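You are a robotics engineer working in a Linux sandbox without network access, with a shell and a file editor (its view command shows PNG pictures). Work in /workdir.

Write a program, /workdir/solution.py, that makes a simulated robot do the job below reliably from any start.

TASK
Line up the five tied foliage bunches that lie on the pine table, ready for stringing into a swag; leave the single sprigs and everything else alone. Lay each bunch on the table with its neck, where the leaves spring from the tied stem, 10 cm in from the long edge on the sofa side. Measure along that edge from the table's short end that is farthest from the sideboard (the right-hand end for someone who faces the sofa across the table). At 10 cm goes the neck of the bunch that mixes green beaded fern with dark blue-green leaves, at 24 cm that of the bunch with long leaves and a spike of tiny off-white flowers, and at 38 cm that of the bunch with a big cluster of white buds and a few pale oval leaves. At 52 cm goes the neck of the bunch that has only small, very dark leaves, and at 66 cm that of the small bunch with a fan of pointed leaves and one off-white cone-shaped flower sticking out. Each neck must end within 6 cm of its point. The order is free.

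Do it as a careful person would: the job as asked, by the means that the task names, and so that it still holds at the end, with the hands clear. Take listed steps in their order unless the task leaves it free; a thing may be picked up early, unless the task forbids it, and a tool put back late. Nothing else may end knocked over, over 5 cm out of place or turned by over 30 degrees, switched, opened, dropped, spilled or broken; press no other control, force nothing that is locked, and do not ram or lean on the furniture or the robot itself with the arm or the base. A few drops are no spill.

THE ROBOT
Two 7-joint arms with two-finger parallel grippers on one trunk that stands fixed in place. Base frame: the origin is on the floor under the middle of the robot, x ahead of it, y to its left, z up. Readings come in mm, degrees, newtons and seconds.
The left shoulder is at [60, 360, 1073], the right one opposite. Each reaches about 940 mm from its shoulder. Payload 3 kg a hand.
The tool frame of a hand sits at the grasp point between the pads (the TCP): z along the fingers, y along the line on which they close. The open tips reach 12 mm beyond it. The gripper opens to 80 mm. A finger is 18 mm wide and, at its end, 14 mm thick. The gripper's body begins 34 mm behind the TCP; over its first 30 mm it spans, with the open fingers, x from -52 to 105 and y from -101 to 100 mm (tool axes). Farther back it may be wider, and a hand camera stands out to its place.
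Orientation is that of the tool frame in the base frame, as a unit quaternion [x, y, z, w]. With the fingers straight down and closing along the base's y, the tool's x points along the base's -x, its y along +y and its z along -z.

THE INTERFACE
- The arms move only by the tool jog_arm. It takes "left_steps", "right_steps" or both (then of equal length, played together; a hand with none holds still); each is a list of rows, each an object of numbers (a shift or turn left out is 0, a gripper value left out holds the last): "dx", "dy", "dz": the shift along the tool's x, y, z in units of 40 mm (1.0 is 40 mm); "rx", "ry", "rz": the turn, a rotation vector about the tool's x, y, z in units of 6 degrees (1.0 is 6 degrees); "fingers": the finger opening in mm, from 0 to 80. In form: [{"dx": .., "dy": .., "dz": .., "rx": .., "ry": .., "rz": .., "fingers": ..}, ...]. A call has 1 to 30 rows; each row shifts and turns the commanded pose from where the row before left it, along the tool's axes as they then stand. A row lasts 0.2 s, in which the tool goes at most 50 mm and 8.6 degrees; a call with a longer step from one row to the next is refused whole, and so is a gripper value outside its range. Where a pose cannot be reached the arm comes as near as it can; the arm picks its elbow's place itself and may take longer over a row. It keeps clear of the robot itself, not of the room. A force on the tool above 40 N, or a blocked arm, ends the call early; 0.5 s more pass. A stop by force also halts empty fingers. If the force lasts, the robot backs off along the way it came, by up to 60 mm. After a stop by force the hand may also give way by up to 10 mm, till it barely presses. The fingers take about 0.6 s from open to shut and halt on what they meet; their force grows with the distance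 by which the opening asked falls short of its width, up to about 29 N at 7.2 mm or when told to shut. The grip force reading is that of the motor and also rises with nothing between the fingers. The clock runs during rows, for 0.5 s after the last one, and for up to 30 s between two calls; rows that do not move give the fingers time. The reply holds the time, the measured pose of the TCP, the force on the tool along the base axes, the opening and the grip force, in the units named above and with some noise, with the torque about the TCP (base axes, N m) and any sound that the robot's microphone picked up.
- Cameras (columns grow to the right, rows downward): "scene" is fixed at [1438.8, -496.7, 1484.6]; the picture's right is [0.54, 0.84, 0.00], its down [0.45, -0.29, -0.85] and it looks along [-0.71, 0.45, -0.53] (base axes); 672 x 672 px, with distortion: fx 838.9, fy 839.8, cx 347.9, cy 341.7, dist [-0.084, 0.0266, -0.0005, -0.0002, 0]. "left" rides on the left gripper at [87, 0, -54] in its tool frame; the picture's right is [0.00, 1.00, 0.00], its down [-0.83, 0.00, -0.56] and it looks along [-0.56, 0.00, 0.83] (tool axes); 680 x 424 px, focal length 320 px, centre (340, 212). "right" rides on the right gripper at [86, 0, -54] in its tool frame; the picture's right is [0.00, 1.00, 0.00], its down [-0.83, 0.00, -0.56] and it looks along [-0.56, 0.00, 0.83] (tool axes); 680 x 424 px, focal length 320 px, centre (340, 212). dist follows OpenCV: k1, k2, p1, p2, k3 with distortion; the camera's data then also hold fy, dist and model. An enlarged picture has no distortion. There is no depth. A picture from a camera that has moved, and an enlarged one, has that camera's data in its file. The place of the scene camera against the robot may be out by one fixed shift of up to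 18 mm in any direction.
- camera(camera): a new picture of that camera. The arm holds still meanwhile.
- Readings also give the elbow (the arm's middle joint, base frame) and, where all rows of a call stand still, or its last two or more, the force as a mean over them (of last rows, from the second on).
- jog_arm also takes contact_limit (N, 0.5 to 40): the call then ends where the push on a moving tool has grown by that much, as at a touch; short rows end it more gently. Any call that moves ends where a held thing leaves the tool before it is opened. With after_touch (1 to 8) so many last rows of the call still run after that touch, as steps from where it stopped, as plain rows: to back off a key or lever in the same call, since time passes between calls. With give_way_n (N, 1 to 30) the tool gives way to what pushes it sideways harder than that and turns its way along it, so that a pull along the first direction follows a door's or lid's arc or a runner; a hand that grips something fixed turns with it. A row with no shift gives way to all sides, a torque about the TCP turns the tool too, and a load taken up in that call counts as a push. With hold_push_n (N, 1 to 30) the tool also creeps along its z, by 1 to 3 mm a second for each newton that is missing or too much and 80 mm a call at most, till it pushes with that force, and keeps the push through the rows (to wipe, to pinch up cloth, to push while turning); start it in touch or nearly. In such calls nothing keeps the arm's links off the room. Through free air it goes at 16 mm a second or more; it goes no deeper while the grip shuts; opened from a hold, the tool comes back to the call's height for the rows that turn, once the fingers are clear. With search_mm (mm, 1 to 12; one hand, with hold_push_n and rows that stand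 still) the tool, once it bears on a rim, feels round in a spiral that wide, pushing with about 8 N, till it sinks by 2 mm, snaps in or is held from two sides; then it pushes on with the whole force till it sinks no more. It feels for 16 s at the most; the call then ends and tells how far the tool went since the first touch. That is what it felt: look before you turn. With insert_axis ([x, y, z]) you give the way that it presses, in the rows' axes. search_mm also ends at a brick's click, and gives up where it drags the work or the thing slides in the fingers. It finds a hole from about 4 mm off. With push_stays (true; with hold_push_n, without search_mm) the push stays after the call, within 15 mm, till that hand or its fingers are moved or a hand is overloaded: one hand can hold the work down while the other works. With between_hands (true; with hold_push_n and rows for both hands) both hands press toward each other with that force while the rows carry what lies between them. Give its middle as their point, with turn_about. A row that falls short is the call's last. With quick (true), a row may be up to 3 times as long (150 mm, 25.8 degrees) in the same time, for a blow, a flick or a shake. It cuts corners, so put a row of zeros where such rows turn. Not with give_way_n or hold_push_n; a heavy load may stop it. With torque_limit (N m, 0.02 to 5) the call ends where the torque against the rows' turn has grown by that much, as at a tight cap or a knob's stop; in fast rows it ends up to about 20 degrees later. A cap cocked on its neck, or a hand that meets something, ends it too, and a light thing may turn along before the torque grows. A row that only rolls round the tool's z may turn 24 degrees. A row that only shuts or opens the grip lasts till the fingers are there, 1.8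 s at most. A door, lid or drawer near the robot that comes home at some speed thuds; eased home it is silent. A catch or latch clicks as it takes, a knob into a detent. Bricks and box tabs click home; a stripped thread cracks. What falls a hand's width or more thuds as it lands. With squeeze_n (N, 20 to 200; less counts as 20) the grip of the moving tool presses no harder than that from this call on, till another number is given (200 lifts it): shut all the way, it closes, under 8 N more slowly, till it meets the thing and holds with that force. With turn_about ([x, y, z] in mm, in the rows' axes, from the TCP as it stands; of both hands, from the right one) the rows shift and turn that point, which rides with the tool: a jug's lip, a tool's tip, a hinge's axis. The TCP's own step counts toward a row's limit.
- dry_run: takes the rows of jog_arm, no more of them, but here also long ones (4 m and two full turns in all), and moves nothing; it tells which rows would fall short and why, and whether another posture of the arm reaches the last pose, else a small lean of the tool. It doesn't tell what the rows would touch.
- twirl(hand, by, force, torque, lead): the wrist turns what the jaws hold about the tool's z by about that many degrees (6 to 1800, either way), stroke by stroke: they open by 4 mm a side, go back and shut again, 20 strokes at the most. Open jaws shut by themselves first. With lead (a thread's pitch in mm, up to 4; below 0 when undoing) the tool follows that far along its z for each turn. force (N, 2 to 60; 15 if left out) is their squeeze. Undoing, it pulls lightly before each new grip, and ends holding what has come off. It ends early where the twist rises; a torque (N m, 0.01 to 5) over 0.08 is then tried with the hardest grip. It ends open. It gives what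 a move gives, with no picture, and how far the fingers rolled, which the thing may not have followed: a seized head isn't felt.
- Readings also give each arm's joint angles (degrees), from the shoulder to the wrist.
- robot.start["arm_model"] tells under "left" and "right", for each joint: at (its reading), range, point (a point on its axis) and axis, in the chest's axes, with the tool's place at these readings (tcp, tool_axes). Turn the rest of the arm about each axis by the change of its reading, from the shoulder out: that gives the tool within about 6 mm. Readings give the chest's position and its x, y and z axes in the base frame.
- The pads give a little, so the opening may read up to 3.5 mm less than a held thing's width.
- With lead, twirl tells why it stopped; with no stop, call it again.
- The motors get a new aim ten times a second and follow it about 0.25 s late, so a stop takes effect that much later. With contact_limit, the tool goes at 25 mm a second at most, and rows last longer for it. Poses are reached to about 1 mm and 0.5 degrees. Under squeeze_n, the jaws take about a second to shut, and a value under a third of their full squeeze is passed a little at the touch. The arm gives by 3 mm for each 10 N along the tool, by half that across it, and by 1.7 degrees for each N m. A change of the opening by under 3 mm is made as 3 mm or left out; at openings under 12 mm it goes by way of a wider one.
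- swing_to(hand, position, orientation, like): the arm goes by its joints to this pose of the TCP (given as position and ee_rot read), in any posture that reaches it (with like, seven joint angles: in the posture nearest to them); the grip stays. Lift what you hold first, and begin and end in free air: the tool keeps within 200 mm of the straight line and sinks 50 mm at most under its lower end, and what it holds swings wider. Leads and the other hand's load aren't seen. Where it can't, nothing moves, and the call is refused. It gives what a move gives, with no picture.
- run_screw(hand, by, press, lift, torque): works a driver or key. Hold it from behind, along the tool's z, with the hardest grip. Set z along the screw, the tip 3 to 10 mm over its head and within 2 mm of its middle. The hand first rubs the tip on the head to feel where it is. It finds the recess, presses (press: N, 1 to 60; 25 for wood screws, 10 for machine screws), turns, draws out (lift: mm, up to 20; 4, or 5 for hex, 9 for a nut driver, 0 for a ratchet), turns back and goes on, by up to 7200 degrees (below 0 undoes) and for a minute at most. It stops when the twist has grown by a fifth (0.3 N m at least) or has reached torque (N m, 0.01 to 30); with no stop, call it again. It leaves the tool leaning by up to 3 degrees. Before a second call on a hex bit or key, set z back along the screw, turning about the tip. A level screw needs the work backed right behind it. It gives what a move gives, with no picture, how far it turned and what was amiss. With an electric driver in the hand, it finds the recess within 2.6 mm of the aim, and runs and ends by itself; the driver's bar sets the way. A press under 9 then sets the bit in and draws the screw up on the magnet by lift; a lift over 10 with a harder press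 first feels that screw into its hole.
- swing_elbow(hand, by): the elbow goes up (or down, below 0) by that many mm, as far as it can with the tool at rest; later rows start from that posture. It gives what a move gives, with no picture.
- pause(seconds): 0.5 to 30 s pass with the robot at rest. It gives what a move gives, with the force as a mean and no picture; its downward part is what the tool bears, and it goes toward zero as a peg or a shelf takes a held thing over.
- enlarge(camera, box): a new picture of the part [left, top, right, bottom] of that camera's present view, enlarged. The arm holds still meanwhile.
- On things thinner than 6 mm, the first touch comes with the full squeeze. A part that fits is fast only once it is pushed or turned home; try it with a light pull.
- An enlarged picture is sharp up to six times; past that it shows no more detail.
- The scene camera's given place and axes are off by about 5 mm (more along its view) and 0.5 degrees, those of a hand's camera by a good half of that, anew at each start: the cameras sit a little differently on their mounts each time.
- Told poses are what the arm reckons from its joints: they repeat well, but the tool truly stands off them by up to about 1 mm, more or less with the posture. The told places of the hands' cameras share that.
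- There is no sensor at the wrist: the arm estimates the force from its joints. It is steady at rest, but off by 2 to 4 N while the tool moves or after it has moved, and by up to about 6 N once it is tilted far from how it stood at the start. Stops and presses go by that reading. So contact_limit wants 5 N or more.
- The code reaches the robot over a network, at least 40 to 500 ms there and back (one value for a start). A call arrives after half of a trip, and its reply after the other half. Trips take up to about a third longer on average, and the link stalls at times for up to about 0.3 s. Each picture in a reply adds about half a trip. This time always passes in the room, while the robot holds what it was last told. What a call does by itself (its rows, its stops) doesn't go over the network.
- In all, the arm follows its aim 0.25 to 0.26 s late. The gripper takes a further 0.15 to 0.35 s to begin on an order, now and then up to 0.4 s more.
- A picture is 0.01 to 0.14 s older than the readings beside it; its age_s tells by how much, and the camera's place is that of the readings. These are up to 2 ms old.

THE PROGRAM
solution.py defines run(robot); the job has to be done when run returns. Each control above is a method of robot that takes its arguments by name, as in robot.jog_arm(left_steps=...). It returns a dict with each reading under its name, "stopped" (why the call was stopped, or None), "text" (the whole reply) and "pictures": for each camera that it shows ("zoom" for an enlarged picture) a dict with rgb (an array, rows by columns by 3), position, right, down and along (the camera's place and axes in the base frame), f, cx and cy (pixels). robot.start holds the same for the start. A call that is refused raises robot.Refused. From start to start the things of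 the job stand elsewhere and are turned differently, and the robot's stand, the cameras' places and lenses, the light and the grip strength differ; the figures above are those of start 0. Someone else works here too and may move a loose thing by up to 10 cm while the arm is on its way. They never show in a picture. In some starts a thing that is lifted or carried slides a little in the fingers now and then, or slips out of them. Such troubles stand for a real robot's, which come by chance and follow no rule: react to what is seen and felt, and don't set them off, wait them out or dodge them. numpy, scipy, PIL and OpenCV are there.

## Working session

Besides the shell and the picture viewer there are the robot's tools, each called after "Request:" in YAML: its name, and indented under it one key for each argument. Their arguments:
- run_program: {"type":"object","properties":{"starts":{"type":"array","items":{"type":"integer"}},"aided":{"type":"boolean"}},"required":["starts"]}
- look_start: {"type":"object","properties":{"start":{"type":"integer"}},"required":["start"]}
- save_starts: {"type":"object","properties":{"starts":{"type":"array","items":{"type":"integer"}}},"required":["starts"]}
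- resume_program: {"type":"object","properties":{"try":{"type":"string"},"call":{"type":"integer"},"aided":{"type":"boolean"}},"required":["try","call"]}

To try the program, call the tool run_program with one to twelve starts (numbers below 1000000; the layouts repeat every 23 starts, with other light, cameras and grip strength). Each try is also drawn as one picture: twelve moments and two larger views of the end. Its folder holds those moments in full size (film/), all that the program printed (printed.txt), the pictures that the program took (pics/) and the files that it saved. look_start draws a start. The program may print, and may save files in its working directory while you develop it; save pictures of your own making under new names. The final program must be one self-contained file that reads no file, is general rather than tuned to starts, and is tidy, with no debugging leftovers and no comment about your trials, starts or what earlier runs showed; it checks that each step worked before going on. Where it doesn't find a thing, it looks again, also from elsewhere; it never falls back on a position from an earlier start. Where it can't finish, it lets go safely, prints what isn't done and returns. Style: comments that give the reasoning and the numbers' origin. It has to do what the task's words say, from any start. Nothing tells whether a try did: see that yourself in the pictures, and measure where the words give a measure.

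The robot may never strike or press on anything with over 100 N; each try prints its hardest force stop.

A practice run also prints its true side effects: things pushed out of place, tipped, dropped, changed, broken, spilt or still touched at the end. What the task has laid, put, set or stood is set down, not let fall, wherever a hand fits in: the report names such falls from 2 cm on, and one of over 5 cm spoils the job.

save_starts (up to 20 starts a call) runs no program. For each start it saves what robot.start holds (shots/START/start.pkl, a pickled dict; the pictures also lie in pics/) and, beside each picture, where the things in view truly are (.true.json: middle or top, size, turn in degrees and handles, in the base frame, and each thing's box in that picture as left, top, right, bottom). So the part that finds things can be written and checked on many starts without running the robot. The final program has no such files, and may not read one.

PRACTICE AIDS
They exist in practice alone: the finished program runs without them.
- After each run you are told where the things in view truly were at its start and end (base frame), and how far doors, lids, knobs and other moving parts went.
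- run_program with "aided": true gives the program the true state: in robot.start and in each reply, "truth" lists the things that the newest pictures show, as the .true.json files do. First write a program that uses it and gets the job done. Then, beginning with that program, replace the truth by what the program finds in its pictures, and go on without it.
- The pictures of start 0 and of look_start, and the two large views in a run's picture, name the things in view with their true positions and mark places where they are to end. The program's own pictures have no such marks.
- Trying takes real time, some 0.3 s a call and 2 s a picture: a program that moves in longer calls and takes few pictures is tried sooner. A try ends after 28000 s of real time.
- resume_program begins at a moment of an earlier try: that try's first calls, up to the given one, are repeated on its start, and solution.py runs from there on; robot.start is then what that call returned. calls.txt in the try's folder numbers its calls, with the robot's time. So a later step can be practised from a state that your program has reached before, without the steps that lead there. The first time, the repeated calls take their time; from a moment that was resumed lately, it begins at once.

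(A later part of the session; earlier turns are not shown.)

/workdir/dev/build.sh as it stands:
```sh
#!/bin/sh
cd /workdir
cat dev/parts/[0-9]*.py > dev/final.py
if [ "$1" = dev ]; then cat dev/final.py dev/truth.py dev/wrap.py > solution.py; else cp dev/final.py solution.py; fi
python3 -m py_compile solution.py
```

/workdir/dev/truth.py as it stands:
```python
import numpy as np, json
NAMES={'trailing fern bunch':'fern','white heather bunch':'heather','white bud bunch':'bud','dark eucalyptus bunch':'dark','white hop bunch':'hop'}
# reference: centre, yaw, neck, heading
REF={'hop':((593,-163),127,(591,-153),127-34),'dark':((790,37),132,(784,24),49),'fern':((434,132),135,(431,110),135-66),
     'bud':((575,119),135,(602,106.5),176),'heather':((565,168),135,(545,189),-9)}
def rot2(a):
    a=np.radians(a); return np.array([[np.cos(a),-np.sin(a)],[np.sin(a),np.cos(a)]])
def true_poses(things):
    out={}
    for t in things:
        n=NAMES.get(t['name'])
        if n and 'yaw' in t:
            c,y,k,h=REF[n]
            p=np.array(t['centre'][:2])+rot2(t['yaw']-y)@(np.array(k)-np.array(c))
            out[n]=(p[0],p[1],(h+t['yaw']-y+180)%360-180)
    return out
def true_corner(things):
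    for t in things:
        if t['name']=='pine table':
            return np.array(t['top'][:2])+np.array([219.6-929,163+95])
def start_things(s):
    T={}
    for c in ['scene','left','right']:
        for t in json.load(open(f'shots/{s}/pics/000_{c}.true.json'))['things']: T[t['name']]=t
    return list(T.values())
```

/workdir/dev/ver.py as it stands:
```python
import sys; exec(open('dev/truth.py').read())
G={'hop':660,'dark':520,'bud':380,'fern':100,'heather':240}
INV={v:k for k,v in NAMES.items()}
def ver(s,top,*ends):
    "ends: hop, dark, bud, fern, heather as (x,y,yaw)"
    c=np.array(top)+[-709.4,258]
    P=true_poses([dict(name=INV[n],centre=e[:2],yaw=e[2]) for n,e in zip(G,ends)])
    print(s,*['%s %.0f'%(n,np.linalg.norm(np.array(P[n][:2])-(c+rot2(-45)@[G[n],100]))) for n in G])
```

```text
truly, at the start (base frame, mm): white hop bunch middle [621.0, -204.0, 725.0], turned 144.0 degrees; pine table top [964.0, -130.0, 720.0], turned 135.0 degrees; dark eucalyptus bunch middle [799.0, -7.0, 734.0], turned 135.0 degrees; white bud bunch middle [610.0, 84.0, 729.0], turned 135.0 degrees; trailing fern bunch middle [469.0, 97.0, 724.0], turned 135.0 degrees; white heather bunch middle [601.0, 133.0, 727.0], turned 135.0 degrees; willow leaf spray of the white hop bunch middle [621.0, -144.0, 730.0], turned to 0.1 degrees (shut 0.0, open 30.0); main spray of the white hop bunch middle [627.0, -148.0, 724.0], turned to 0.4 degrees (shut 0.0, open 30.0); white hop spray of the white hop bunch middle [561.0, -136.0, 732.0], turned to -1.1 degrees (shut 0.0, open 30.0); main spray of the trailing fern bunch middle [528.0, 175.0, 724.0], turned to 1.3 degrees (shut 0.0, open 30.0); bead fern spray of the trailing fern bunch middle [509.0, 165.0, 728.0], turned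 to -0.4 degrees (shut 0.0, open 30.0); sage leaf spray of the white bud bunch middle [574.0, 116.0, 736.0], turned to 0.4 degrees (shut 0.0, open 30.0); dark eucalyptus spray of the trailing fern bunch middle [474.0, 173.0, 732.0], turned to 1.3 degrees (shut 0.0, open 30.0); leaf rosette of the white heather bunch middle [614.0, 124.0, 730.0], turned to -0.8 degrees (shut 0.0, open 30.0); main spray of the white bud bunch middle [518.0, 100.0, 731.0], turned to 3.7 degrees (shut 0.0, open 30.0); white bud spray of the white bud bunch middle [563.0, 67.0, 738.0], turned to -4.8 degrees (shut 0.0, open 30.0)
truly, at the end (base frame, mm): white hop bunch middle [790.0, -284.0, 725.0], turned 82.0 degrees; pine table top [964.0, -130.0, 720.0], turned 135.0 degrees; dark eucalyptus bunch middle [705.0, -162.0, 734.0], turned 125.0 degrees; white bud bunch middle [626.0, -61.0, 727.0], turned 8.0 degrees; trailing fern bunch middle [408.0, 142.0, 724.0], turned 119.0 degrees; white heather bunch middle [529.0, 27.0, 727.0], turned -170.0 degrees; white bud spray of the white bud bunch middle [642.0, -15.0, 740.0], turned to -4.8 degrees (shut 0.0, open 30.0); sage leaf spray of the white bud bunch middle [673.0, -52.0, 733.0], turned to -0.5 degrees (shut 0.0, open 30.0); main spray of the white bud bunch middle [694.0, 3.0, 731.0], turned to 1.4 degrees (shut 0.0, open 30.0); short piece of twine middle [584.0, -77.0, 721.0]; leaf rosette of the white heather bunch middle [543.0, 33.0, 730.0], turned to -1.1 degrees (shut 0.0, open 30.0); main spray of the white heather bunch middle [613.0, 74.0, 729.0], turned to -0.3 degrees (shut 0.0, open 30.0); willow leaf spray of the white heather bunch middle [578.0, 96.0, 728.0], turned to -0.2 degrees (shut 0.0, open 30.0);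 dark eucalyptus spray of the dark eucalyptus bunch middle [743.0, -137.0, 736.0], turned to -2.0 degrees (shut 0.0, open 30.0); main spray of the dark eucalyptus bunch middle [768.0, -116.0, 729.0], turned to -0.0 degrees (shut 0.0, open 30.0); twine offcut middle [851.0, -67.0, 721.0]
truly, parts that move: willow leaf spray of the white hop bunch turns from 0 (shut) to 30 (open) degrees: 0.1 at the start, -2.1 to 0.1 on the way, -0.2 at the end; main spray of the white hop bunch turns from 0 (shut) to 30 (open) degrees: 0.4 at the start, -1.1 to 0.4 on the way, 0.2 at the end; white hop spray of the white hop bunch turns from 0 (shut) to 30 (open) degrees: -1.1 at the start, -2.3 to -1.1 on the way, -1.1 at the end; main spray of the trailing fern bunch turns from 0 (shut) to 30 (open) degrees: 1.3 at the start, -7.3 to 2.8 on the way, 1.6 at the end; bead fern spray of the trailing fern bunch turns from 0 (shut) to 30 (open) degrees: -0.4 at the start, -2.7 to 0.5 on the way, -0.2 at the end; sage leaf spray of the white bud bunch turns from 0 (shut) to 30 (open) degrees: 0.4 at the start, -0.7 to 1.1 on the way, -0.5 at the end; dark eucalyptus spray of the trailing fern bunch turns from 0 (shut) to 30 (open) degrees: 1.3 at the start, -5.3 to 2.1 on the way, 1.5 at the end; leaf rosette of the white heather bunch turns from 0 (shut) to 30 (open) degrees: -0.8 at the start, -2.3 to -0.8 on the way, -1.1 at the end
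Carry: cone flower bunch, right arm
Carry: dark leaf bunch, right arm
Sweep: white bud bunch, right arm
Carry: white bud bunch, right arm
Carry: fern bunch, right arm
Carry: flower spike bunch, right arm
Done: the neck of the fern bunch is 4 mm from its point
Done: the neck of the flower spike bunch is 2 mm from its point
Done: the neck of the white bud bunch is 5 mm from its point
Done: the neck of the dark leaf bunch is 5 mm from its point
Done: the neck of the cone flower bunch is 10 mm from its point

start 245: the program ran to its end; ended at 243 s after 156 calls; force stops 0; side effects: none; picture: runs/025_start245/film.png
truly, at the start (base frame, mm): white hop bunch middle [549.0, -197.0, 725.0], turned 147.0 degrees; pine table top [929.0, -165.0, 720.0], turned 135.0 degrees; dark eucalyptus bunch middle [768.0, 36.0, 734.0], turned 72.0 degrees; white bud bunch middle [575.0, 48.0, 729.0], turned 136.0 degrees; trailing fern bunch middle [421.0, 93.0, 724.0], turned 122.0 degrees; white heather bunch middle [565.0, 97.0, 727.0], turned 135.0 degrees; willow leaf spray of the white hop bunch middle [546.0, -138.0, 730.0], turned to -0.4 degrees (shut 0.0, open 30.0); main spray of the white hop bunch middle [552.0, -141.0, 725.0], turned to 0.7 degrees (shut 0.0, open 30.0); main spray of the trailing fern bunch middle [497.0, 156.0, 724.0], turned to 1.2 degrees (shut 0.0, open 30.0); bead fern spray of the trailing fern bunch middle [476.0, 150.0, 728.0], turned to -0.4 degrees (shut 0.0, open 30.0); sage leaf spray of the white bud bunch middle [539.0, 80.0, 736.0], turned to -0.3 degrees (shut 0.0, open 30.0); dark eucalyptus spray of the trailing fern bunch middle [444.0, 166.0, 732.0], turned to 1.2 degrees (shut 0.0, open 30.0); leaf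 rosette of the white heather bunch middle [578.0, 89.0, 730.0], turned to -0.8 degrees (shut 0.0, open 30.0); white hop spray of the white hop bunch middle [486.0, -133.0, 732.0], turned to -0.9 degrees (shut 0.0, open 30.0); main spray of the white bud bunch middle [483.0, 64.0, 729.0], turned to 1.7 degrees (shut 0.0, open 30.0); short piece of twine middle [547.0, -108.0, 721.0]
truly, at the end (base frame, mm): white hop bunch middle [754.0, -318.0, 725.0], turned 81.0 degrees; pine table top [929.0, -165.0, 720.0], turned 135.0 degrees; dark eucalyptus bunch middle [669.0, -196.0, 734.0], turned 125.0 degrees; white bud bunch middle [589.0, -98.0, 727.0], turned 8.0 degrees; trailing fern bunch middle [373.0, 109.0, 724.0], turned 119.0 degrees; white heather bunch middle [493.0, -6.0, 727.0], turned -169.0 degrees; white bud spray of the white bud bunch middle [605.0, -52.0, 740.0], turned to -4.5 degrees (shut 0.0, open 30.0); sage leaf spray of the white bud bunch middle [636.0, -89.0, 733.0], turned to -0.6 degrees (shut 0.0, open 30.0); main spray of the white bud bunch middle [657.0, -34.0, 731.0], turned to 1.5 degrees (shut 0.0, open 30.0); short piece of twine middle [548.0, -112.0, 721.0]; leaf rosette of the white heather bunch middle [507.0, 0.0, 730.0], turned to -1.2 degrees (shut 0.0, open 30.0); main spray of the white heather bunch middle [576.0, 42.0, 729.0], turned to -0.3 degrees (shut 0.0, open 30.0); dark eucalyptus spray of the dark eucalyptus bunch middle [707.0, -171.0, 736.0], turned to -2.0 degrees (shut 0.0, open 30.0); willow leaf spray of the white heather bunch middle [541.0, 63.0, 728.0], turned to -0.2 degrees (shut 0.0, open 30.0); main spray of the dark eucalyptus bunch middle [732.0, -151.0, 729.0], turned to -0.0 degrees (shut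 0.0, open 30.0); twine offcut middle [816.0, -102.0, 721.0]
truly, parts that move: willow leaf spray of the white hop bunch turns from 0 (shut) to 30 (open) degrees: -0.4 at the start, -2.1 to -0.4 on the way, -0.5 at the end; main spray of the white hop bunch turns from 0 (shut) to 30 (open) degrees: 0.7 at the start, -1.1 to 0.7 on the way, 0.2 at the end; main spray of the trailing fern bunch turns from 0 (shut) to 30 (open) degrees: 1.2 at the start, -0.8 to 2 on the way, 1.3 at the end; bead fern spray of the trailing fern bunch turns from 0 (shut) to 30 (open) degrees: -0.4 at the start, -2.7 to -0 on the way, -0.4 at the end; sage leaf spray of the white bud bunch turns from 0 (shut) to 30 (open) degrees: -0.3 at the start, -0.7 to 0 on the way, -0.6 at the end; dark eucalyptus spray of the trailing fern bunch turns from 0 (shut) to 30 (open) degrees: 1.2 at the start, -5.4 to 1.3 on the way, 1.3 at the end; leaf rosette of the white heather bunch turns from 0 (shut) to 30 (open) degrees: -0.8 at the start, -1.7 to -0.8 on the way, -1.2 at the end; white hop spray of the white hop bunch turns from 0 (shut) to 30 (open) degrees: -0.9 at the start, -2.3 to -0.9 on the way, -0.9 at the end
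Carry: cone flower bunch, right arm
Carry: dark leaf bunch, right arm
Sweep: white bud bunch, right arm
Carry: white bud bunch, right arm
Carry: fern bunch, right arm
Carry: flower spike bunch, right arm
Done: the neck of the fern bunch is 2 mm from its point
Done: the neck of the flower spike bunch is 2 mm from its point
Done: the neck of the white bud bunch is 1 mm from its point
Done: the neck of the dark leaf bunch is 5 mm from its point
Done: the neck of the cone flower bunch is 8 mm from its point

start 246: the program ran to its end; ended at 318 s after 176 calls; force stops 0; side effects: none; picture: runs/025_start246/film.png
truly, at the start (base frame, mm): white hop bunch middle [597.0, -151.0, 725.0], turned 151.0 degrees; pine table top [929.0, -95.0, 720.0], turned 135.0 degrees; dark eucalyptus bunch middle [763.0, 28.0, 734.0], turned 135.0 degrees; white bud bunch middle [575.0, 119.0, 729.0], turned 135.0 degrees; trailing fern bunch middle [434.0, 132.0, 724.0], turned 135.0 degrees; white heather bunch middle [565.0, 168.0, 727.0], turned 135.0 degrees; white hop spray of the white hop bunch middle [529.0, -91.0, 732.0], turned to -1.1 degrees (shut 0.0, open 30.0); willow leaf spray of the white hop bunch middle [589.0, -92.0, 730.0], turned to 0.1 degrees (shut 0.0, open 30.0); main spray of the white hop bunch middle [595.0, -95.0, 724.0], turned to 0.4 degrees (shut 0.0, open 30.0); sage leaf spray of the white bud bunch middle [539.0, 151.0, 736.0], turned to 0.4 degrees (shut 0.0, open 30.0); main spray of the trailing fern bunch middle [493.0, 211.0, 724.0], turned to 1.3 degrees (shut 0.0, open 30.0); bead fern spray of the trailing fern bunch middle [474.0, 200.0, 728.0], turned to -0.4 degrees (shut 0.0, open 30.0); leaf rosette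 of the white heather bunch middle [578.0, 160.0, 730.0], turned to -0.8 degrees (shut 0.0, open 30.0); dark eucalyptus spray of the trailing fern bunch middle [439.0, 208.0, 732.0], turned to 1.3 degrees (shut 0.0, open 30.0); short piece of twine middle [547.0, -37.0, 721.0]; main spray of the white bud bunch middle [483.0, 135.0, 731.0], turned to 3.7 degrees (shut 0.0, open 30.0)
truly, at the end (base frame, mm): white hop bunch middle [751.0, -249.0, 725.0], turned 82.0 degrees; pine table top [929.0, -95.0, 720.0], turned 135.0 degrees; dark eucalyptus bunch middle [666.0, -126.0, 734.0], turned 125.0 degrees; white bud bunch middle [588.0, -25.0, 727.0], turned 8.0 degrees; trailing fern bunch middle [371.0, 179.0, 724.0], turned 119.0 degrees; white heather bunch middle [492.0, 65.0, 727.0], turned -169.0 degrees; white bud spray of the white bud bunch middle [603.0, 21.0, 740.0], turned to -4.8 degrees (shut 0.0, open 30.0); sage leaf spray of the white bud bunch middle [635.0, -16.0, 733.0], turned to -0.6 degrees (shut 0.0, open 30.0); main spray of the white bud bunch middle [656.0, 39.0, 731.0], turned to 1.4 degrees (shut 0.0, open 30.0); short piece of twine middle [548.0, -41.0, 721.0]; leaf rosette of the white heather bunch middle [506.0, 71.0, 730.0], turned to -1.2 degrees (shut 0.0, open 30.0); main spray of the white heather bunch middle [575.0, 113.0, 729.0], turned to -0.3 degrees (shut 0.0, open 30.0); willow leaf spray of the white heather bunch middle [540.0, 134.0, 728.0], turned to -0.2 degrees (shut 0.0, open 30.0); dark eucalyptus spray of the dark eucalyptus bunch middle [704.0, -101.0, 736.0], turned to -2.0 degrees (shut 0.0, open 30.0); main spray of the dark eucalyptus bunch middle [729.0, -80.0, 729.0], turned to -0.0 degrees (shut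 0.0, open 30.0); twine offcut middle [816.0, -31.0, 721.0]
truly, parts that move: white hop spray of the white hop bunch turns from 0 (shut) to 30 (open) degrees: -1.1 at the start, -2.3 to -1.1 on the way, -1.2 at the end; willow leaf spray of the white hop bunch turns from 0 (shut) to 30 (open) degrees: 0.1 at the start, -2.1 to 0.1 on the way, -0.2 at the end; main spray of the white hop bunch turns from 0 (shut) to 30 (open) degrees: 0.4 at the start, -1.1 to 0.4 on the way, 0.2 at the end; sage leaf spray of the white bud bunch turns from 0 (shut) to 30 (open) degrees: 0.4 at the start, -0.7 to 1.1 on the way, -0.6 at the end; main spray of the trailing fern bunch turns from 0 (shut) to 30 (open) degrees: 1.3 at the start, -7.4 to 2.3 on the way, 1.6 at the end; bead fern spray of the trailing fern bunch turns from 0 (shut) to 30 (open) degrees: -0.4 at the start, -2.7 to 0.3 on the way, -0.2 at the end; leaf rosette of the white heather bunch turns from 0 (shut) to 30 (open) degrees: -0.8 at the start, -2.3 to -0.8 on the way, -1.2 at the end; dark eucalyptus spray of the trailing fern bunch turns from 0 (shut) to 30 (open) degrees: 1.3 at the start, -5.3 to 1.7 on the way, 1.5 at the end
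Carry: cone flower bunch, right arm
Carry: dark leaf bunch, right arm
  That did not work: stopped in row 7 (right hand): the held thing left the tool; the commanded pose is now the measured one
Carry: dark leaf bunch, right arm
Sweep: white bud bunch, right arm
Carry: white bud bunch, right arm
Carry: fern bunch, right arm
Carry: flower spike bunch, right arm
Done: the neck of the fern bunch is 4 mm from its point
Done: the neck of the flower spike bunch is 2 mm from its point
Done: the neck of the white bud bunch is 4 mm from its point
Done: the neck of the dark leaf bunch is 5 mm from its point
Done: the neck of the cone flower bunch is 10 mm from its point

start 250: the program ran to its end; ended at 356 s after 201 calls; force stops 0; side effects: none; picture: runs/025_start250/film.png
truly, at the start (base frame, mm): white hop bunch middle [582.0, -158.0, 725.0], turned 151.0 degrees; pine table top [964.0, -130.0, 720.0], turned 135.0 degrees; dark eucalyptus bunch middle [819.0, 62.0, 734.0], turned 120.0 degrees; white bud bunch middle [610.0, 84.0, 729.0], turned 136.0 degrees; trailing fern bunch middle [432.0, 53.0, 724.0], turned 160.0 degrees; white heather bunch middle [601.0, 133.0, 727.0], turned 135.0 degrees; sage leaf spray of the white bud bunch middle [574.0, 116.0, 736.0], turned to -0.3 degrees (shut 0.0, open 30.0); leaf rosette of the white heather bunch middle [614.0, 124.0, 730.0], turned to -0.8 degrees (shut 0.0, open 30.0); main spray of the white bud bunch middle [518.0, 99.0, 729.0], turned to 1.7 degrees (shut 0.0, open 30.0); white bud spray of the white bud bunch middle [564.0, 67.0, 739.0], turned to -4.7 degrees (shut 0.0, open 30.0); main spray of the trailing fern bunch middle [453.0, 149.0, 724.0], turned to 1.2 degrees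 (shut 0.0, open 30.0); willow leaf spray of the white heather bunch middle [685.0, 131.0, 728.0], turned to -0.2 degrees (shut 0.0, open 30.0); bead fern spray of the trailing fern bunch middle [440.0, 132.0, 728.0], turned to -0.4 degrees (shut 0.0, open 30.0); main spray of the white heather bunch middle [687.0, 91.0, 729.0], turned to -0.3 degrees (shut 0.0, open 30.0); willow leaf spray of the white hop bunch middle [574.0, -99.0, 730.0], turned to -0.4 degrees (shut 0.0, open 30.0); dark eucalyptus spray of the trailing fern bunch middle [405.0, 124.0, 732.0], turned to 1.2 degrees (shut 0.0, open 30.0)
truly, at the end (base frame, mm): white hop bunch middle [790.0, -283.0, 725.0], turned 82.0 degrees; pine table top [964.0, -130.0, 720.0], turned 135.0 degrees; dark eucalyptus bunch middle [705.0, -161.0, 734.0], turned 125.0 degrees; white bud bunch middle [625.0, -62.0, 727.0], turned 9.0 degrees; trailing fern bunch middle [410.0, 140.0, 724.0], turned 109.0 degrees; white heather bunch middle [529.0, 26.0, 727.0], turned -171.0 degrees; white bud spray of the white bud bunch middle [640.0, -16.0, 740.0], turned to -4.5 degrees (shut 0.0, open 30.0); sage leaf spray of the white bud bunch middle [672.0, -53.0, 733.0], turned to -0.6 degrees (shut 0.0, open 30.0); main spray of the white bud bunch middle [692.0, 3.0, 731.0], turned to 1.4 degrees (shut 0.0, open 30.0); short piece of twine middle [584.0, -76.0, 721.0]; leaf rosette of the white heather bunch middle [543.0, 31.0, 730.0], turned to -1.2 degrees (shut 0.0, open 30.0); main spray of the white heather bunch middle [614.0, 71.0, 729.0], turned to -0.3 degrees (shut 0.0, open 30.0); willow leaf spray of the white heather bunch middle [580.0, 93.0, 728.0], turned to -0.2 degrees (shut 0.0, open 30.0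); dark eucalyptus spray of the dark eucalyptus bunch middle [743.0, -136.0, 736.0], turned to -2.0 degrees (shut 0.0, open 30.0); main spray of the dark eucalyptus bunch middle [768.0, -115.0, 729.0], turned to -0.0 degrees (shut 0.0, open 30.0); twine offcut middle [851.0, -67.0, 721.0]
truly, parts that move: sage leaf spray of the white bud bunch turns from 0 (shut) to 30 (open) degrees: -0.3 at the start, -0.7 to 0.1 on the way, -0.6 at the end; leaf rosette of the white heather bunch turns from 0 (shut) to 30 (open) degrees: -0.8 at the start, -1.6 to -0.8 on the way, -1.2 at the end; main spray of the white bud bunch turns from 0 (shut) to 30 (open) degrees: 1.7 at the start, -8.2 to 1.7 on the way, 1.4 at the end; white bud spray of the white bud bunch turns from 0 (shut) to 30 (open) degrees: -4.7 at the start, -4.7 to -3.7 on the way, -4.5 at the end; main spray of the trailing fern bunch turns from 0 (shut) to 30 (open) degrees: 1.2 at the start, -0.9 to 1.4 on the way, 1.2 at the end; willow leaf spray of the white heather bunch turns from 0 (shut) to 30 (open) degrees: -0.2 at the start, -5.7 to -0.2 on the way, -0.2 at the end; bead fern spray of the trailing fern bunch turns from 0 (shut) to 30 (open) degrees: -0.4 at the start, -2.8 to -0.2 on the way, -0.4 at the end; main spray of the white heather bunch turns from 0 (shut) to 30 (open) degrees: -0.3 at the start, -1.9 to -0.3 on the way, -0.3 at the end
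Carry: cone flower bunch, right arm
Sweep: white bud bunch, right arm
Carry: white bud bunch, right arm
Carry: flower spike bunch, right arm
Carry: fern bunch, right arm
Carry: dark leaf bunch, left arm
Carry: dark leaf bunch, right arm
Done: the neck of the fern bunch is 4 mm from its point
Done: the neck of the flower spike bunch is 2 mm from its point
Done: the neck of the white bud bunch is 1 mm from its point
Done: the neck of the dark leaf bunch is 7 mm from its point
Done: the neck of the cone flower bunch is 13 mm from its point

start 251: the program ran to its end; ended at 276 s after 157 calls; force stops 0; side effects: none; picture: runs/025_start251/film.png
truly, at the start (base frame, mm): white hop bunch middle [634.0, -132.0, 725.0], turned 172.0 degrees; pine table top [964.0, -130.0, 720.0], turned 135.0 degrees; dark eucalyptus bunch middle [757.0, 33.0, 734.0], turned 94.0 degrees; white bud bunch middle [610.0, 84.0, 729.0], turned 135.0 degrees; trailing fern bunch middle [469.0, 97.0, 724.0], turned 135.0 degrees; white heather bunch middle [601.0, 133.0, 727.0], turned 135.0 degrees; sage leaf spray of the white bud bunch middle [574.0, 116.0, 736.0], turned to 0.4 degrees (shut 0.0, open 30.0); leaf rosette of the white heather bunch middle [614.0, 124.0, 730.0], turned to -0.8 degrees (shut 0.0, open 30.0); main spray of the trailing fern bunch middle [528.0, 175.0, 724.0], turned to 1.3 degrees (shut 0.0, open 30.0); bead fern spray of the trailing fern bunch middle [509.0, 165.0, 728.0], turned to -0.4 degrees (shut 0.0, open 30.0); white bud spray of the white bud bunch middle [563.0, 67.0, 738.0], turned to -4.8 degrees (shut 0.0, open 30.0); main spray of the white bud bunch middle [518.0, 100.0, 731.0], turned to 3.7 degrees (shut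 0.0, open 30.0); dark eucalyptus spray of the trailing fern bunch middle [474.0, 173.0, 732.0], turned to 1.3 degrees (shut 0.0, open 30.0); willow leaf spray of the white heather bunch middle [685.0, 131.0, 728.0], turned to -0.2 degrees (shut 0.0, open 30.0); main spray of the white heather bunch middle [687.0, 91.0, 729.0], turned to -0.3 degrees (shut 0.0, open 30.0); white hop spray of the white hop bunch middle [549.0, -101.0, 732.0], turned to -0.7 degrees (shut 0.0, open 30.0)
truly, at the end (base frame, mm): white hop bunch middle [785.0, -286.0, 725.0], turned 82.0 degrees; pine table top [964.0, -130.0, 720.0], turned 135.0 degrees; dark eucalyptus bunch middle [700.0, -163.0, 734.0], turned 125.0 degrees; white bud bunch middle [623.0, -62.0, 727.0], turned 6.0 degrees; trailing fern bunch middle [403.0, 141.0, 724.0], turned 119.0 degrees; white heather bunch middle [524.0, 25.0, 727.0], turned -171.0 degrees; white bud spray of the white bud bunch middle [641.0, -17.0, 740.0], turned to -4.8 degrees (shut 0.0, open 30.0); sage leaf spray of the white bud bunch middle [671.0, -55.0, 733.0], turned to -0.6 degrees (shut 0.0, open 30.0); main spray of the white bud bunch middle [694.0, -1.0, 731.0], turned to 1.7 degrees (shut 0.0, open 30.0); short piece of twine middle [584.0, -77.0, 721.0]; leaf rosette of the white heather bunch middle [538.0, 30.0, 730.0], turned to -1.2 degrees (shut 0.0, open 30.0); main spray of the white heather bunch middle [609.0, 70.0, 729.0], turned to -0.3 degrees (shut 0.0, open 30.0); willow leaf spray of the white heather bunch middle [576.0, 92.0, 728.0], turned to -0.2 degrees (shut 0.0, open 30.0); dark eucalyptus spray of the dark eucalyptus bunch middle [738.0, -138.0, 736.0], turned to -2.0 degrees (shut 0.0, open 30.0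); main spray of the dark eucalyptus bunch middle [763.0, -117.0, 729.0], turned to -0.0 degrees (shut 0.0, open 30.0); twine offcut middle [851.0, -67.0, 721.0]
truly, parts that move: sage leaf spray of the white bud bunch turns from 0 (shut) to 30 (open) degrees: 0.4 at the start, -0.7 to 1 on the way, -0.6 at the end; leaf rosette of the white heather bunch turns from 0 (shut) to 30 (open) degrees: -0.8 at the start, -2.3 to -0.8 on the way, -1.2 at the end; main spray of the trailing fern bunch turns from 0 (shut) to 30 (open) degrees: 1.3 at the start, -7.5 to 3.2 on the way, 1.6 at the end; bead fern spray of the trailing fern bunch turns from 0 (shut) to 30 (open) degrees: -0.4 at the start, -2.7 to 0.7 on the way, -0.2 at the end; white bud spray of the white bud bunch turns from 0 (shut) to 30 (open) degrees: -4.8 at the start, -4.8 to -3.4 on the way, -4.8 at the end; main spray of the white bud bunch turns from 0 (shut) to 30 (open) degrees: 3.7 at the start, -0.8 to 3.7 on the way, 1.7 at the end; dark eucalyptus spray of the trailing fern bunch turns from 0 (shut) to 30 (open) degrees: 1.3 at the start, -5.3 to 2.6 on the way, 1.5 at the end; willow leaf spray of the white heather bunch turns from 0 (shut) to 30 (open) degrees: -0.2 at the start, -5.7 to -0.2 on the way, -0.2 at the end
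Carry: cone flower bunch, right arm
Carry: dark leaf bunch, right arm
Sweep: white bud bunch, right arm
Carry: white bud bunch, right arm
Carry: fern bunch, right arm
Carry: flower spike bunch, right arm
Done: the neck of the fern bunch is 7 mm from its point
Done: the neck of the flower spike bunch is 2 mm from its point
Done: the neck of the white bud bunch is 4 mm from its point
Done: the neck of the dark leaf bunch is 2 mm from its point
Done: the neck of the cone flower bunch is 6 mm from its point

start 4606: the program ran to its end; ended at 273 s after 160 calls; force stops 0; side effects: none; picture: runs/025_start4606/film.png
truly, at the start (base frame, mm): white hop bunch middle [644.0, -158.0, 725.0], turned 143.0 degrees; pine table top [964.0, -130.0, 720.0], turned 135.0 degrees; dark eucalyptus bunch middle [754.0, 9.0, 734.0], turned 98.0 degrees; white bud bunch middle [610.0, 84.0, 729.0], turned 135.0 degrees; trailing fern bunch middle [469.0, 97.0, 724.0], turned 135.0 degrees; white heather bunch middle [601.0, 133.0, 727.0], turned 135.0 degrees; main spray of the trailing fern bunch middle [528.0, 175.0, 724.0], turned to 1.3 degrees (shut 0.0, open 30.0); bead fern spray of the trailing fern bunch middle [509.0, 165.0, 728.0], turned to -0.4 degrees (shut 0.0, open 30.0); sage leaf spray of the white bud bunch middle [574.0, 116.0, 736.0], turned to 0.4 degrees (shut 0.0, open 30.0); dark eucalyptus spray of the trailing fern bunch middle [474.0, 173.0, 732.0], turned to 1.3 degrees (shut 0.0, open 30.0); leaf rosette of the white heather bunch middle [614.0, 124.0, 730.0], turned to -0.8 degrees (shut 0.0, open 30.0); main spray of the white bud bunch middle [518.0, 100.0, 731.0], turned to 3.7 degrees (shut 0.0, open 30.0); white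 bud spray of the white bud bunch middle [563.0, 67.0, 738.0], turned to -4.8 degrees (shut 0.0, open 30.0); willow leaf spray of the white heather bunch middle [685.0, 131.0, 728.0], turned to -0.2 degrees (shut 0.0, open 30.0); main spray of the white heather bunch middle [687.0, 91.0, 729.0], turned to -0.3 degrees (shut 0.0, open 30.0); white hop spray of the white hop bunch middle [585.0, -89.0, 732.0], turned to -1.1 degrees (shut 0.0, open 30.0)
truly, at the end (base frame, mm): white hop bunch middle [785.0, -285.0, 725.0], turned 80.0 degrees; pine table top [964.0, -130.0, 720.0], turned 135.0 degrees; dark eucalyptus bunch middle [700.0, -163.0, 734.0], turned 124.0 degrees; white bud bunch middle [622.0, -62.0, 727.0], turned 8.0 degrees; trailing fern bunch middle [404.0, 143.0, 724.0], turned 120.0 degrees; white heather bunch middle [524.0, 26.0, 727.0], turned -169.0 degrees; white bud spray of the white bud bunch middle [638.0, -16.0, 740.0], turned to -4.8 degrees (shut 0.0, open 30.0); sage leaf spray of the white bud bunch middle [669.0, -54.0, 733.0], turned to -0.6 degrees (shut 0.0, open 30.0); main spray of the white bud bunch middle [690.0, 1.0, 731.0], turned to 1.5 degrees (shut 0.0, open 30.0); short piece of twine middle [584.0, -76.0, 721.0]; leaf rosette of the white heather bunch middle [538.0, 32.0, 730.0], turned to -1.2 degrees (shut 0.0, open 30.0); main spray of the white heather bunch middle [608.0, 75.0, 729.0], turned to -0.3 degrees (shut 0.0, open 30.0); dark eucalyptus spray of the dark eucalyptus bunch middle [738.0, -138.0, 736.0], turned to -2.0 degrees (shut 0.0, open 30.0); willow leaf spray of the white heather bunch middle [573.0, 96.0, 728.0], turned to -0.2 degrees (shut 0.0, open 30.0); main spray of the dark eucalyptus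 bunch middle [763.0, -118.0, 729.0], turned to 0.0 degrees (shut 0.0, open 30.0); twine offcut middle [851.0, -67.0, 721.0]
truly, parts that move: main spray of the trailing fern bunch turns from 0 (shut) to 30 (open) degrees: 1.3 at the start, -4.9 to 1.3 on the way, 1.3 at the end; bead fern spray of the trailing fern bunch turns from 0 (shut) to 30 (open) degrees: -0.4 at the start, -2.8 to -0.4 on the way, -0.4 at the end; sage leaf spray of the white bud bunch turns from 0 (shut) to 30 (open) degrees: 0.4 at the start, -0.7 to 1.1 on the way, -0.6 at the end; dark eucalyptus spray of the trailing fern bunch turns from 0 (shut) to 30 (open) degrees: 1.3 at the start, -1.7 to 1.3 on the way, 1.3 at the end; leaf rosette of the white heather bunch turns from 0 (shut) to 30 (open) degrees: -0.8 at the start, -2.3 to -0.8 on the way, -1.2 at the end; main spray of the white bud bunch turns from 0 (shut) to 30 (open) degrees: 3.7 at the start, -0.9 to 3.7 on the way, 1.5 at the end; white bud spray of the white bud bunch turns from 0 (shut) to 30 (open) degrees: -4.8 at the start, -4.8 to -3.6 on the way, -4.8 at the end; willow leaf spray of the white heather bunch turns from 0 (shut) to 30 (open) degrees: -0.2 at the start, -5.8 to 0.5 on the way, -0.2 at the end
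Carry: cone flower bunch, right arm
Carry: dark leaf bunch, right arm
Sweep: white bud bunch, right arm
Carry: white bud bunch, right arm
Carry: fern bunch, right arm
Carry: flower spike bunch, right arm
Done: the neck of the fern bunch is 7 mm from its point
Done: the neck of the flower spike bunch is 5 mm from its point
Done: the neck of the white bud bunch is 4 mm from its point
Done: the neck of the dark leaf bunch is 2 mm from its point
Done: the neck of the cone flower bunch is 3 mm from its point
```

```bash
cd /workdir && python3 - <<'E'
exec(open('/workdir/dev/ver.py').read())
ver(231,(964,-130),(791,-286,83),(704,-165,124),(605,-90,4),(410,141,119),(531,25,-170))
ver(233,(1000,-165),(820,-322,82),(736,-199,125),(657,-97,6),(442,107,119),(563,-8,-170))
ver(235,(964,-130),(790,-284,82),(705,-162,125),(626,-61,8),(408,142,119),(529,27,-170))
ver(245,(929,-165),(754,-318,81),(669,-196,125),(589,-98,8),(373,109,119),(493,-6,-169))
ver(246,(929,-95),(751,-249,82),(666,-126,125),(588,-25,8),(371,179,119),(492,65,-169))
ver(250,(964,-130),(790,-283,82),(705,-161,125),(625,-62,9),(410,140,109),(529,26,-171))
ver(251,(964,-130),(785,-286,82),(700,-163,125),(623,-62,6),(403,141,119),(524,25,-171))
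ver(4606,(964,-130),(785,-285,80),(700,-163,124),(622,-62,8),(404,143,120),(524,26,-169))
E
cp solution.py dev/good_025.py; ls runs/025_start231/pics | wc -l; sed -n 150,272p runs/025_start231/calls.txt | cut -c1-110 | head -130
```

```text
231 hop 10 dark 9 bud 36 fern 9 heather 11
233 hop 11 dark 7 bud 5 fern 6 heather 7
235 hop 8 dark 7 bud 8 fern 7 heather 8
245 hop 7 dark 5 bud 8 fern 5 heather 7
246 hop 8 dark 4 bud 5 fern 4 heather 5
250 hop 7 dark 6 bud 8 fern 7 heather 9
251 hop 10 dark 6 bud 6 fern 8 heather 8
4606 hop 9 dark 6 bud 6 fern 6 heather 8
144
150 237.1 s jog_arm
151 237.2 s enlarge
152 237.3 s enlarge
153 242.4 s jog_arm
154 245.0 s jog_arm
155 246.4 s jog_arm
156 248.9 s jog_arm
157 251.7 s jog_arm
158 252.7 s jog_arm
159 253.9 s jog_arm
160 254.8 s jog_arm
161 257.4 s jog_arm
162 257.5 s enlarge
163 257.6 s enlarge
164 259.1 s jog_arm
165 259.1 s enlarge
166 259.2 s enlarge
167 265.8 s jog_arm
168 271.4 s jog_arm
169 274.1 s jog_arm
170 275.3 s jog_arm
171 275.4 s camera
172 277.4 s jog_arm
173 278.2 s jog_arm
174 283.6 s jog_arm
175 284.4 s jog_arm
176 285.6 s jog_arm
177 286.8 s jog_arm
178 288.4 s jog_arm
179 292.3 s jog_arm
180 295.3 s jog_arm
181 296.4 s jog_arm
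182 297.2 s jog_arm
183 298.4 s jog_arm
184 299.4 s jog_arm
185 304.0 s jog_arm
186 304.0 s enlarge
187 304.1 s enlarge
188 305.6 s jog_arm
189 305.6 s enlarge
190 305.8 s enlarge
191 310.7 s jog_arm
192 314.2 s jog_arm
193 319.0 s jog_arm
194 319.8 s jog_arm
195 321.7 s jog_arm
196 321.8 s camera
197 323.9 s jog_arm
198 324.7 s jog_arm
199 329.9 s jog_arm
200 330.8 s jog_arm
201 331.6 s jog_arm
202 336.8 s jog_arm
203 338.0 s jog_arm
204 339.7 s jog_arm
205 341.9 s jog_arm
206 341.9 s enlarge
207 342.1 s enlarge
208 343.5 s jog_arm
209 343.6 s enlarge
210 343.7 s enlarge
211 349.0 s jog_arm
212 350.8 s jog_arm
213 351.6 s jog_arm
214 352.7 s jog_arm
215 352.8 s camera
216 355.0 s jog_arm
217 355.8 s jog_arm
218 361.3 s jog_arm
219 362.2 s jog_arm
220 363.1 s jog_arm
221 368.3 s jog_arm
222 369.5 s jog_arm
223 370.5 s jog_arm
224 372.0 s jog_arm
225 374.0 s jog_arm
226 374.1 s enlarge
227 374.2 s enlarge
228 376.4 s jog_arm
229 376.4 s enlarge
230 376.5 s enlarge
231 381.4 s jog_arm
232 383.4 s jog_arm
233 384.5 s jog_arm
234 384.6 s camera
235 386.6 s jog_arm
236 388.1 s jog_arm
237 393.6 s jog_arm
238 394.4 s jog_arm
239 395.1 s jog_arm
240 400.5 s jog_arm
241 401.7 s jog_arm
242 402.7 s jog_arm
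243 404.8 s jog_arm
244 404.9 s enlarge
245 405.0 s enlarge
246 406.6 s jog_arm
247 406.6 s enlarge
248 406.8 s enlarge
249 411.6 s jog_arm
250 413.7 s jog_arm
251 414.7 s jog_arm
252 415.8 s jog_arm
253 415.9 s camera
254 417.9 s jog_arm
255 418.9 s jog_arm
256 424.1 s jog_arm
257 425.0 s jog_arm
258 426.8 s jog_arm
259 427.9 s jog_arm
260 429.5 s jog_arm
261 431.9 s jog_arm
262 435.2 s jog_arm
263 436.2 s jog_arm
264 437.0 s jog_arm
265 438.1 s jog_arm
266 439.1 s jog_arm
267 441.3 s jog_arm
268 441.4 s enlarge
269 441.5 s enlarge
270 442.9 s jog_arm
271 443.2 s enlarge
272 443.3 s enlarge
```

View /workdir/runs/025_start231/film.png

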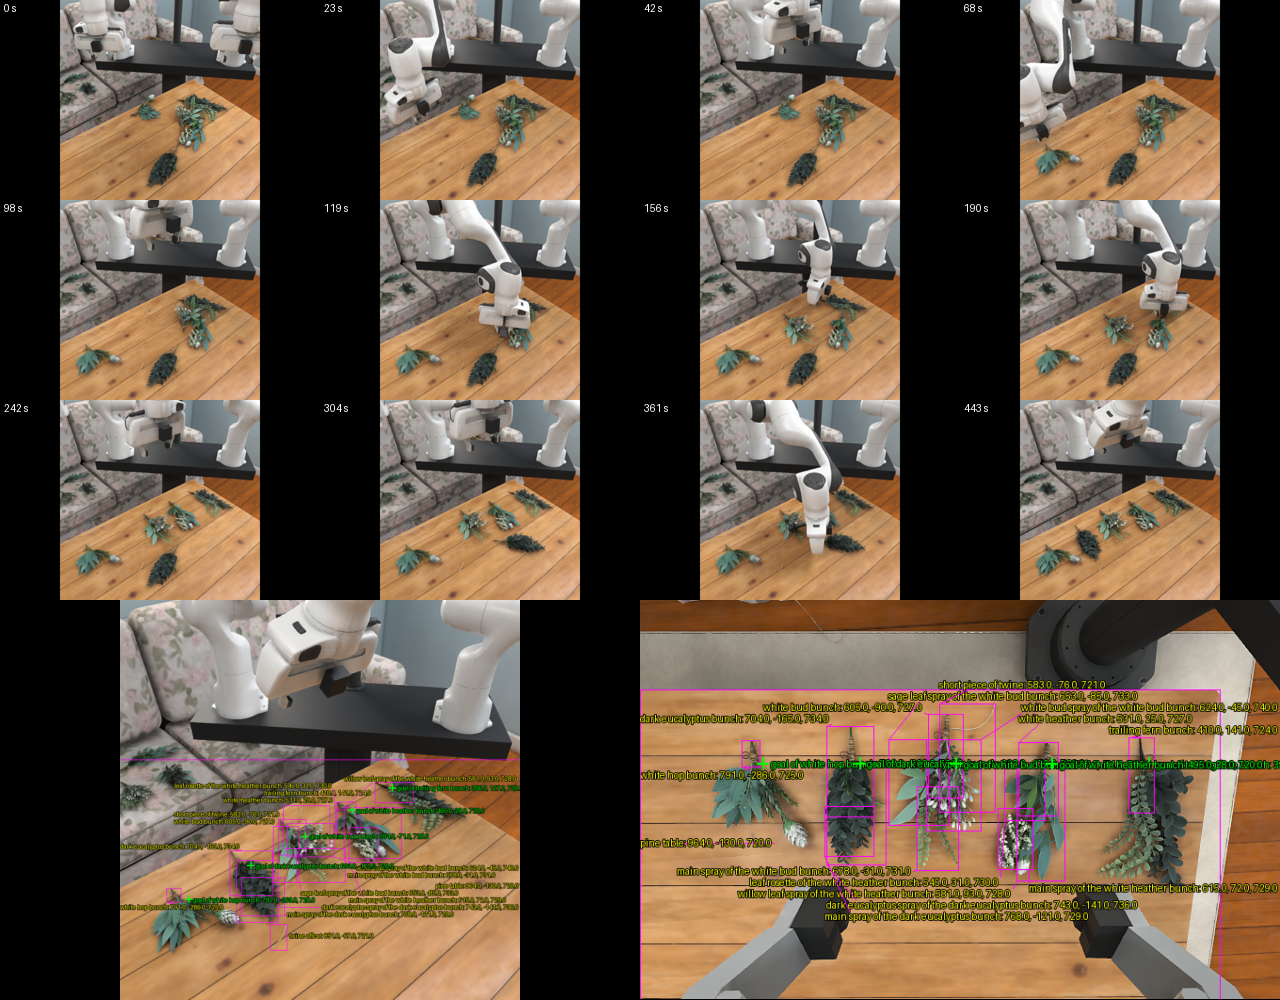

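```bash
cd /workdir && ls runs/025_start231/pics | grep png | tr '\n' ' '; python3 - <<'E'
import cv2,glob,numpy as np
d='/workdir/runs/025_start231/pics/'
fs=sorted(f for f in glob.glob(d+'*.png') if 'zoom' not in f)
print([f.split('/')[-1] for f in fs])
ims=[cv2.imread(f) for f in fs[-6:]]
ims=[cv2.resize(i[100:400,120:560],(550,375)) for i in ims]
cv2.imwrite('/workdir/dev/v.png',np.vstack([np.hstack(ims[:3]),np.hstack(ims[3:])]))
E
```

```text
000_left.png 000_right.png 000_scene.png 003_left.png 006_left.png 009_zoom.png 010_zoom.png 013_zoom.png 014_zoom.png 025_right.png 030_zoom.png 031_zoom.png 033_zoom.png 034_zoom.png 039_right.png 058_zoom.png 059_zoom.png 062_zoom.png 063_zoom.png 076_zoom.png 077_zoom.png 079_zoom.png 080_zoom.png 087_right.png 105_zoom.png 106_zoom.png 108_zoom.png 109_zoom.png 114_right.png 131_zoom.png 132_zoom.png 134_zoom.png 135_zoom.png 140_right.png 157_zoom.png 158_zoom.png 160_zoom.png 161_zoom.png 172_left.png 176_zoom.png 177_zoom.png 179_zoom.png 180_zoom.png 192_zoom.png 193_zoom.png 195_zoom.png 196_zoom.png 202_left.png 219_zoom.png 220_zoom.png 222_zoom.png 223_zoom.png 230_right.png 241_zoom.png 242_zoom.png 244_zoom.png 245_zoom.png 250_right.png 262_zoom.png 263_zoom.png 265_zoom.png 266_zoom.png 271_right.png 282_zoom.png 283_zoom.png 285_zoom.png 286_zoom.png 291_right.png 307_zoom.png 308_zoom.png 310_zoom.png 311_zoom.png ['000_left.png', '000_right.png', '000_scene.png', '003_left.png', '006_left.png', '025_right.png', '039_right.png', '087_right.png', '114_right.png', '140_right.png', '172_left.png', '202_left.png', '230_right.png', '250_right.png', '271_right.png', '291_right.png']
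```

View /workdir/dev/v.png

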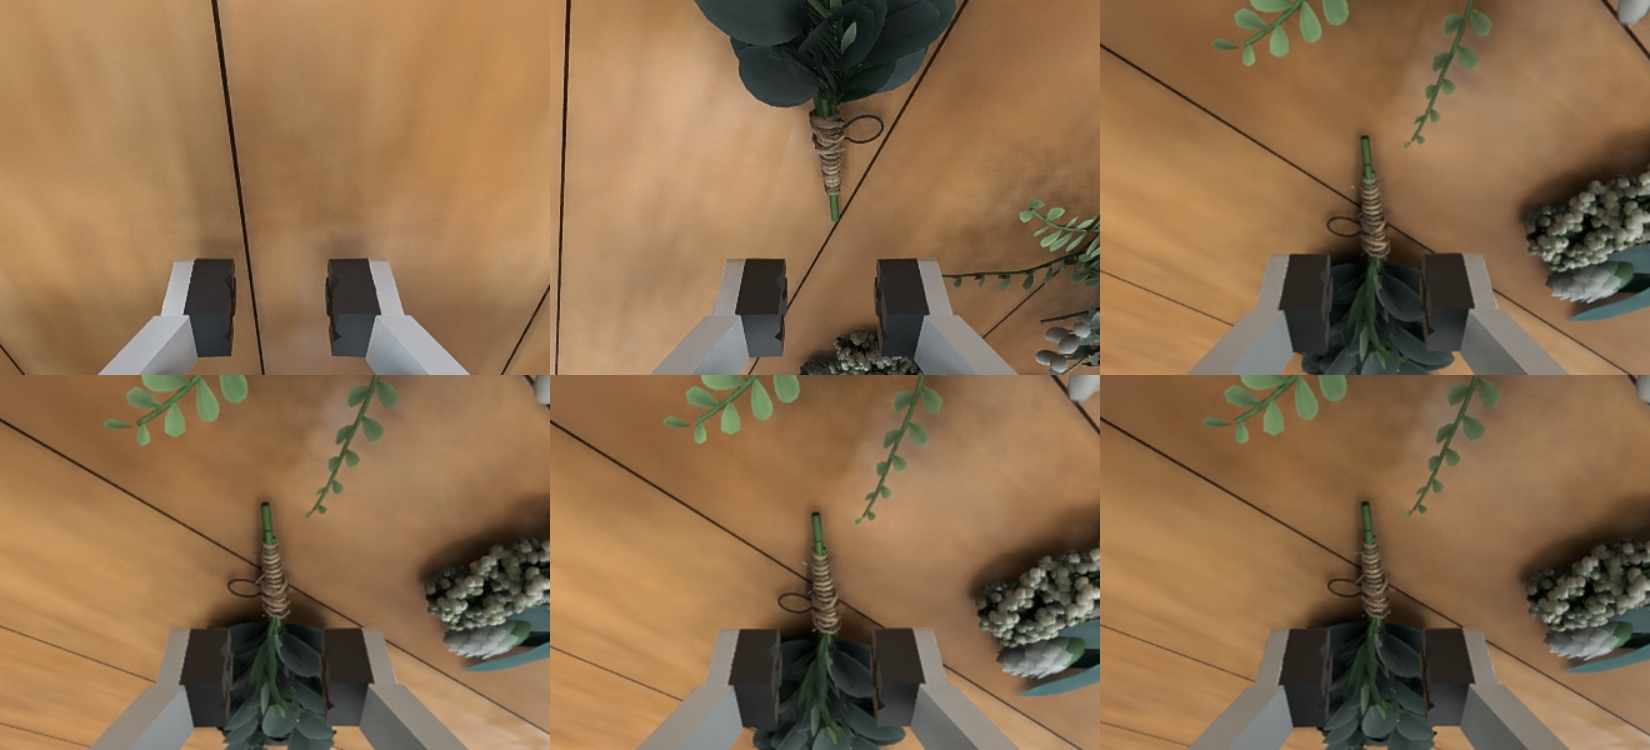

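```bash
cd /workdir && sh dev/build.sh dev && cat dev/chk.py
```

```text
"""usage: chk.py runprefix  -> compact lines from printed.txt and jog.txt"""
import sys,glob
for d in sorted(glob.glob('/workdir/runs/%s_*'%sys.argv[1])):
    L=open(d+'/jog.txt').read().split('\n')
    for i,l in enumerate(L):
        if 'passed its limit' in l or 'out of reach' in l or 'blocked' in l or 'left the tool' in l: print(d[-11:],l[:230])
```

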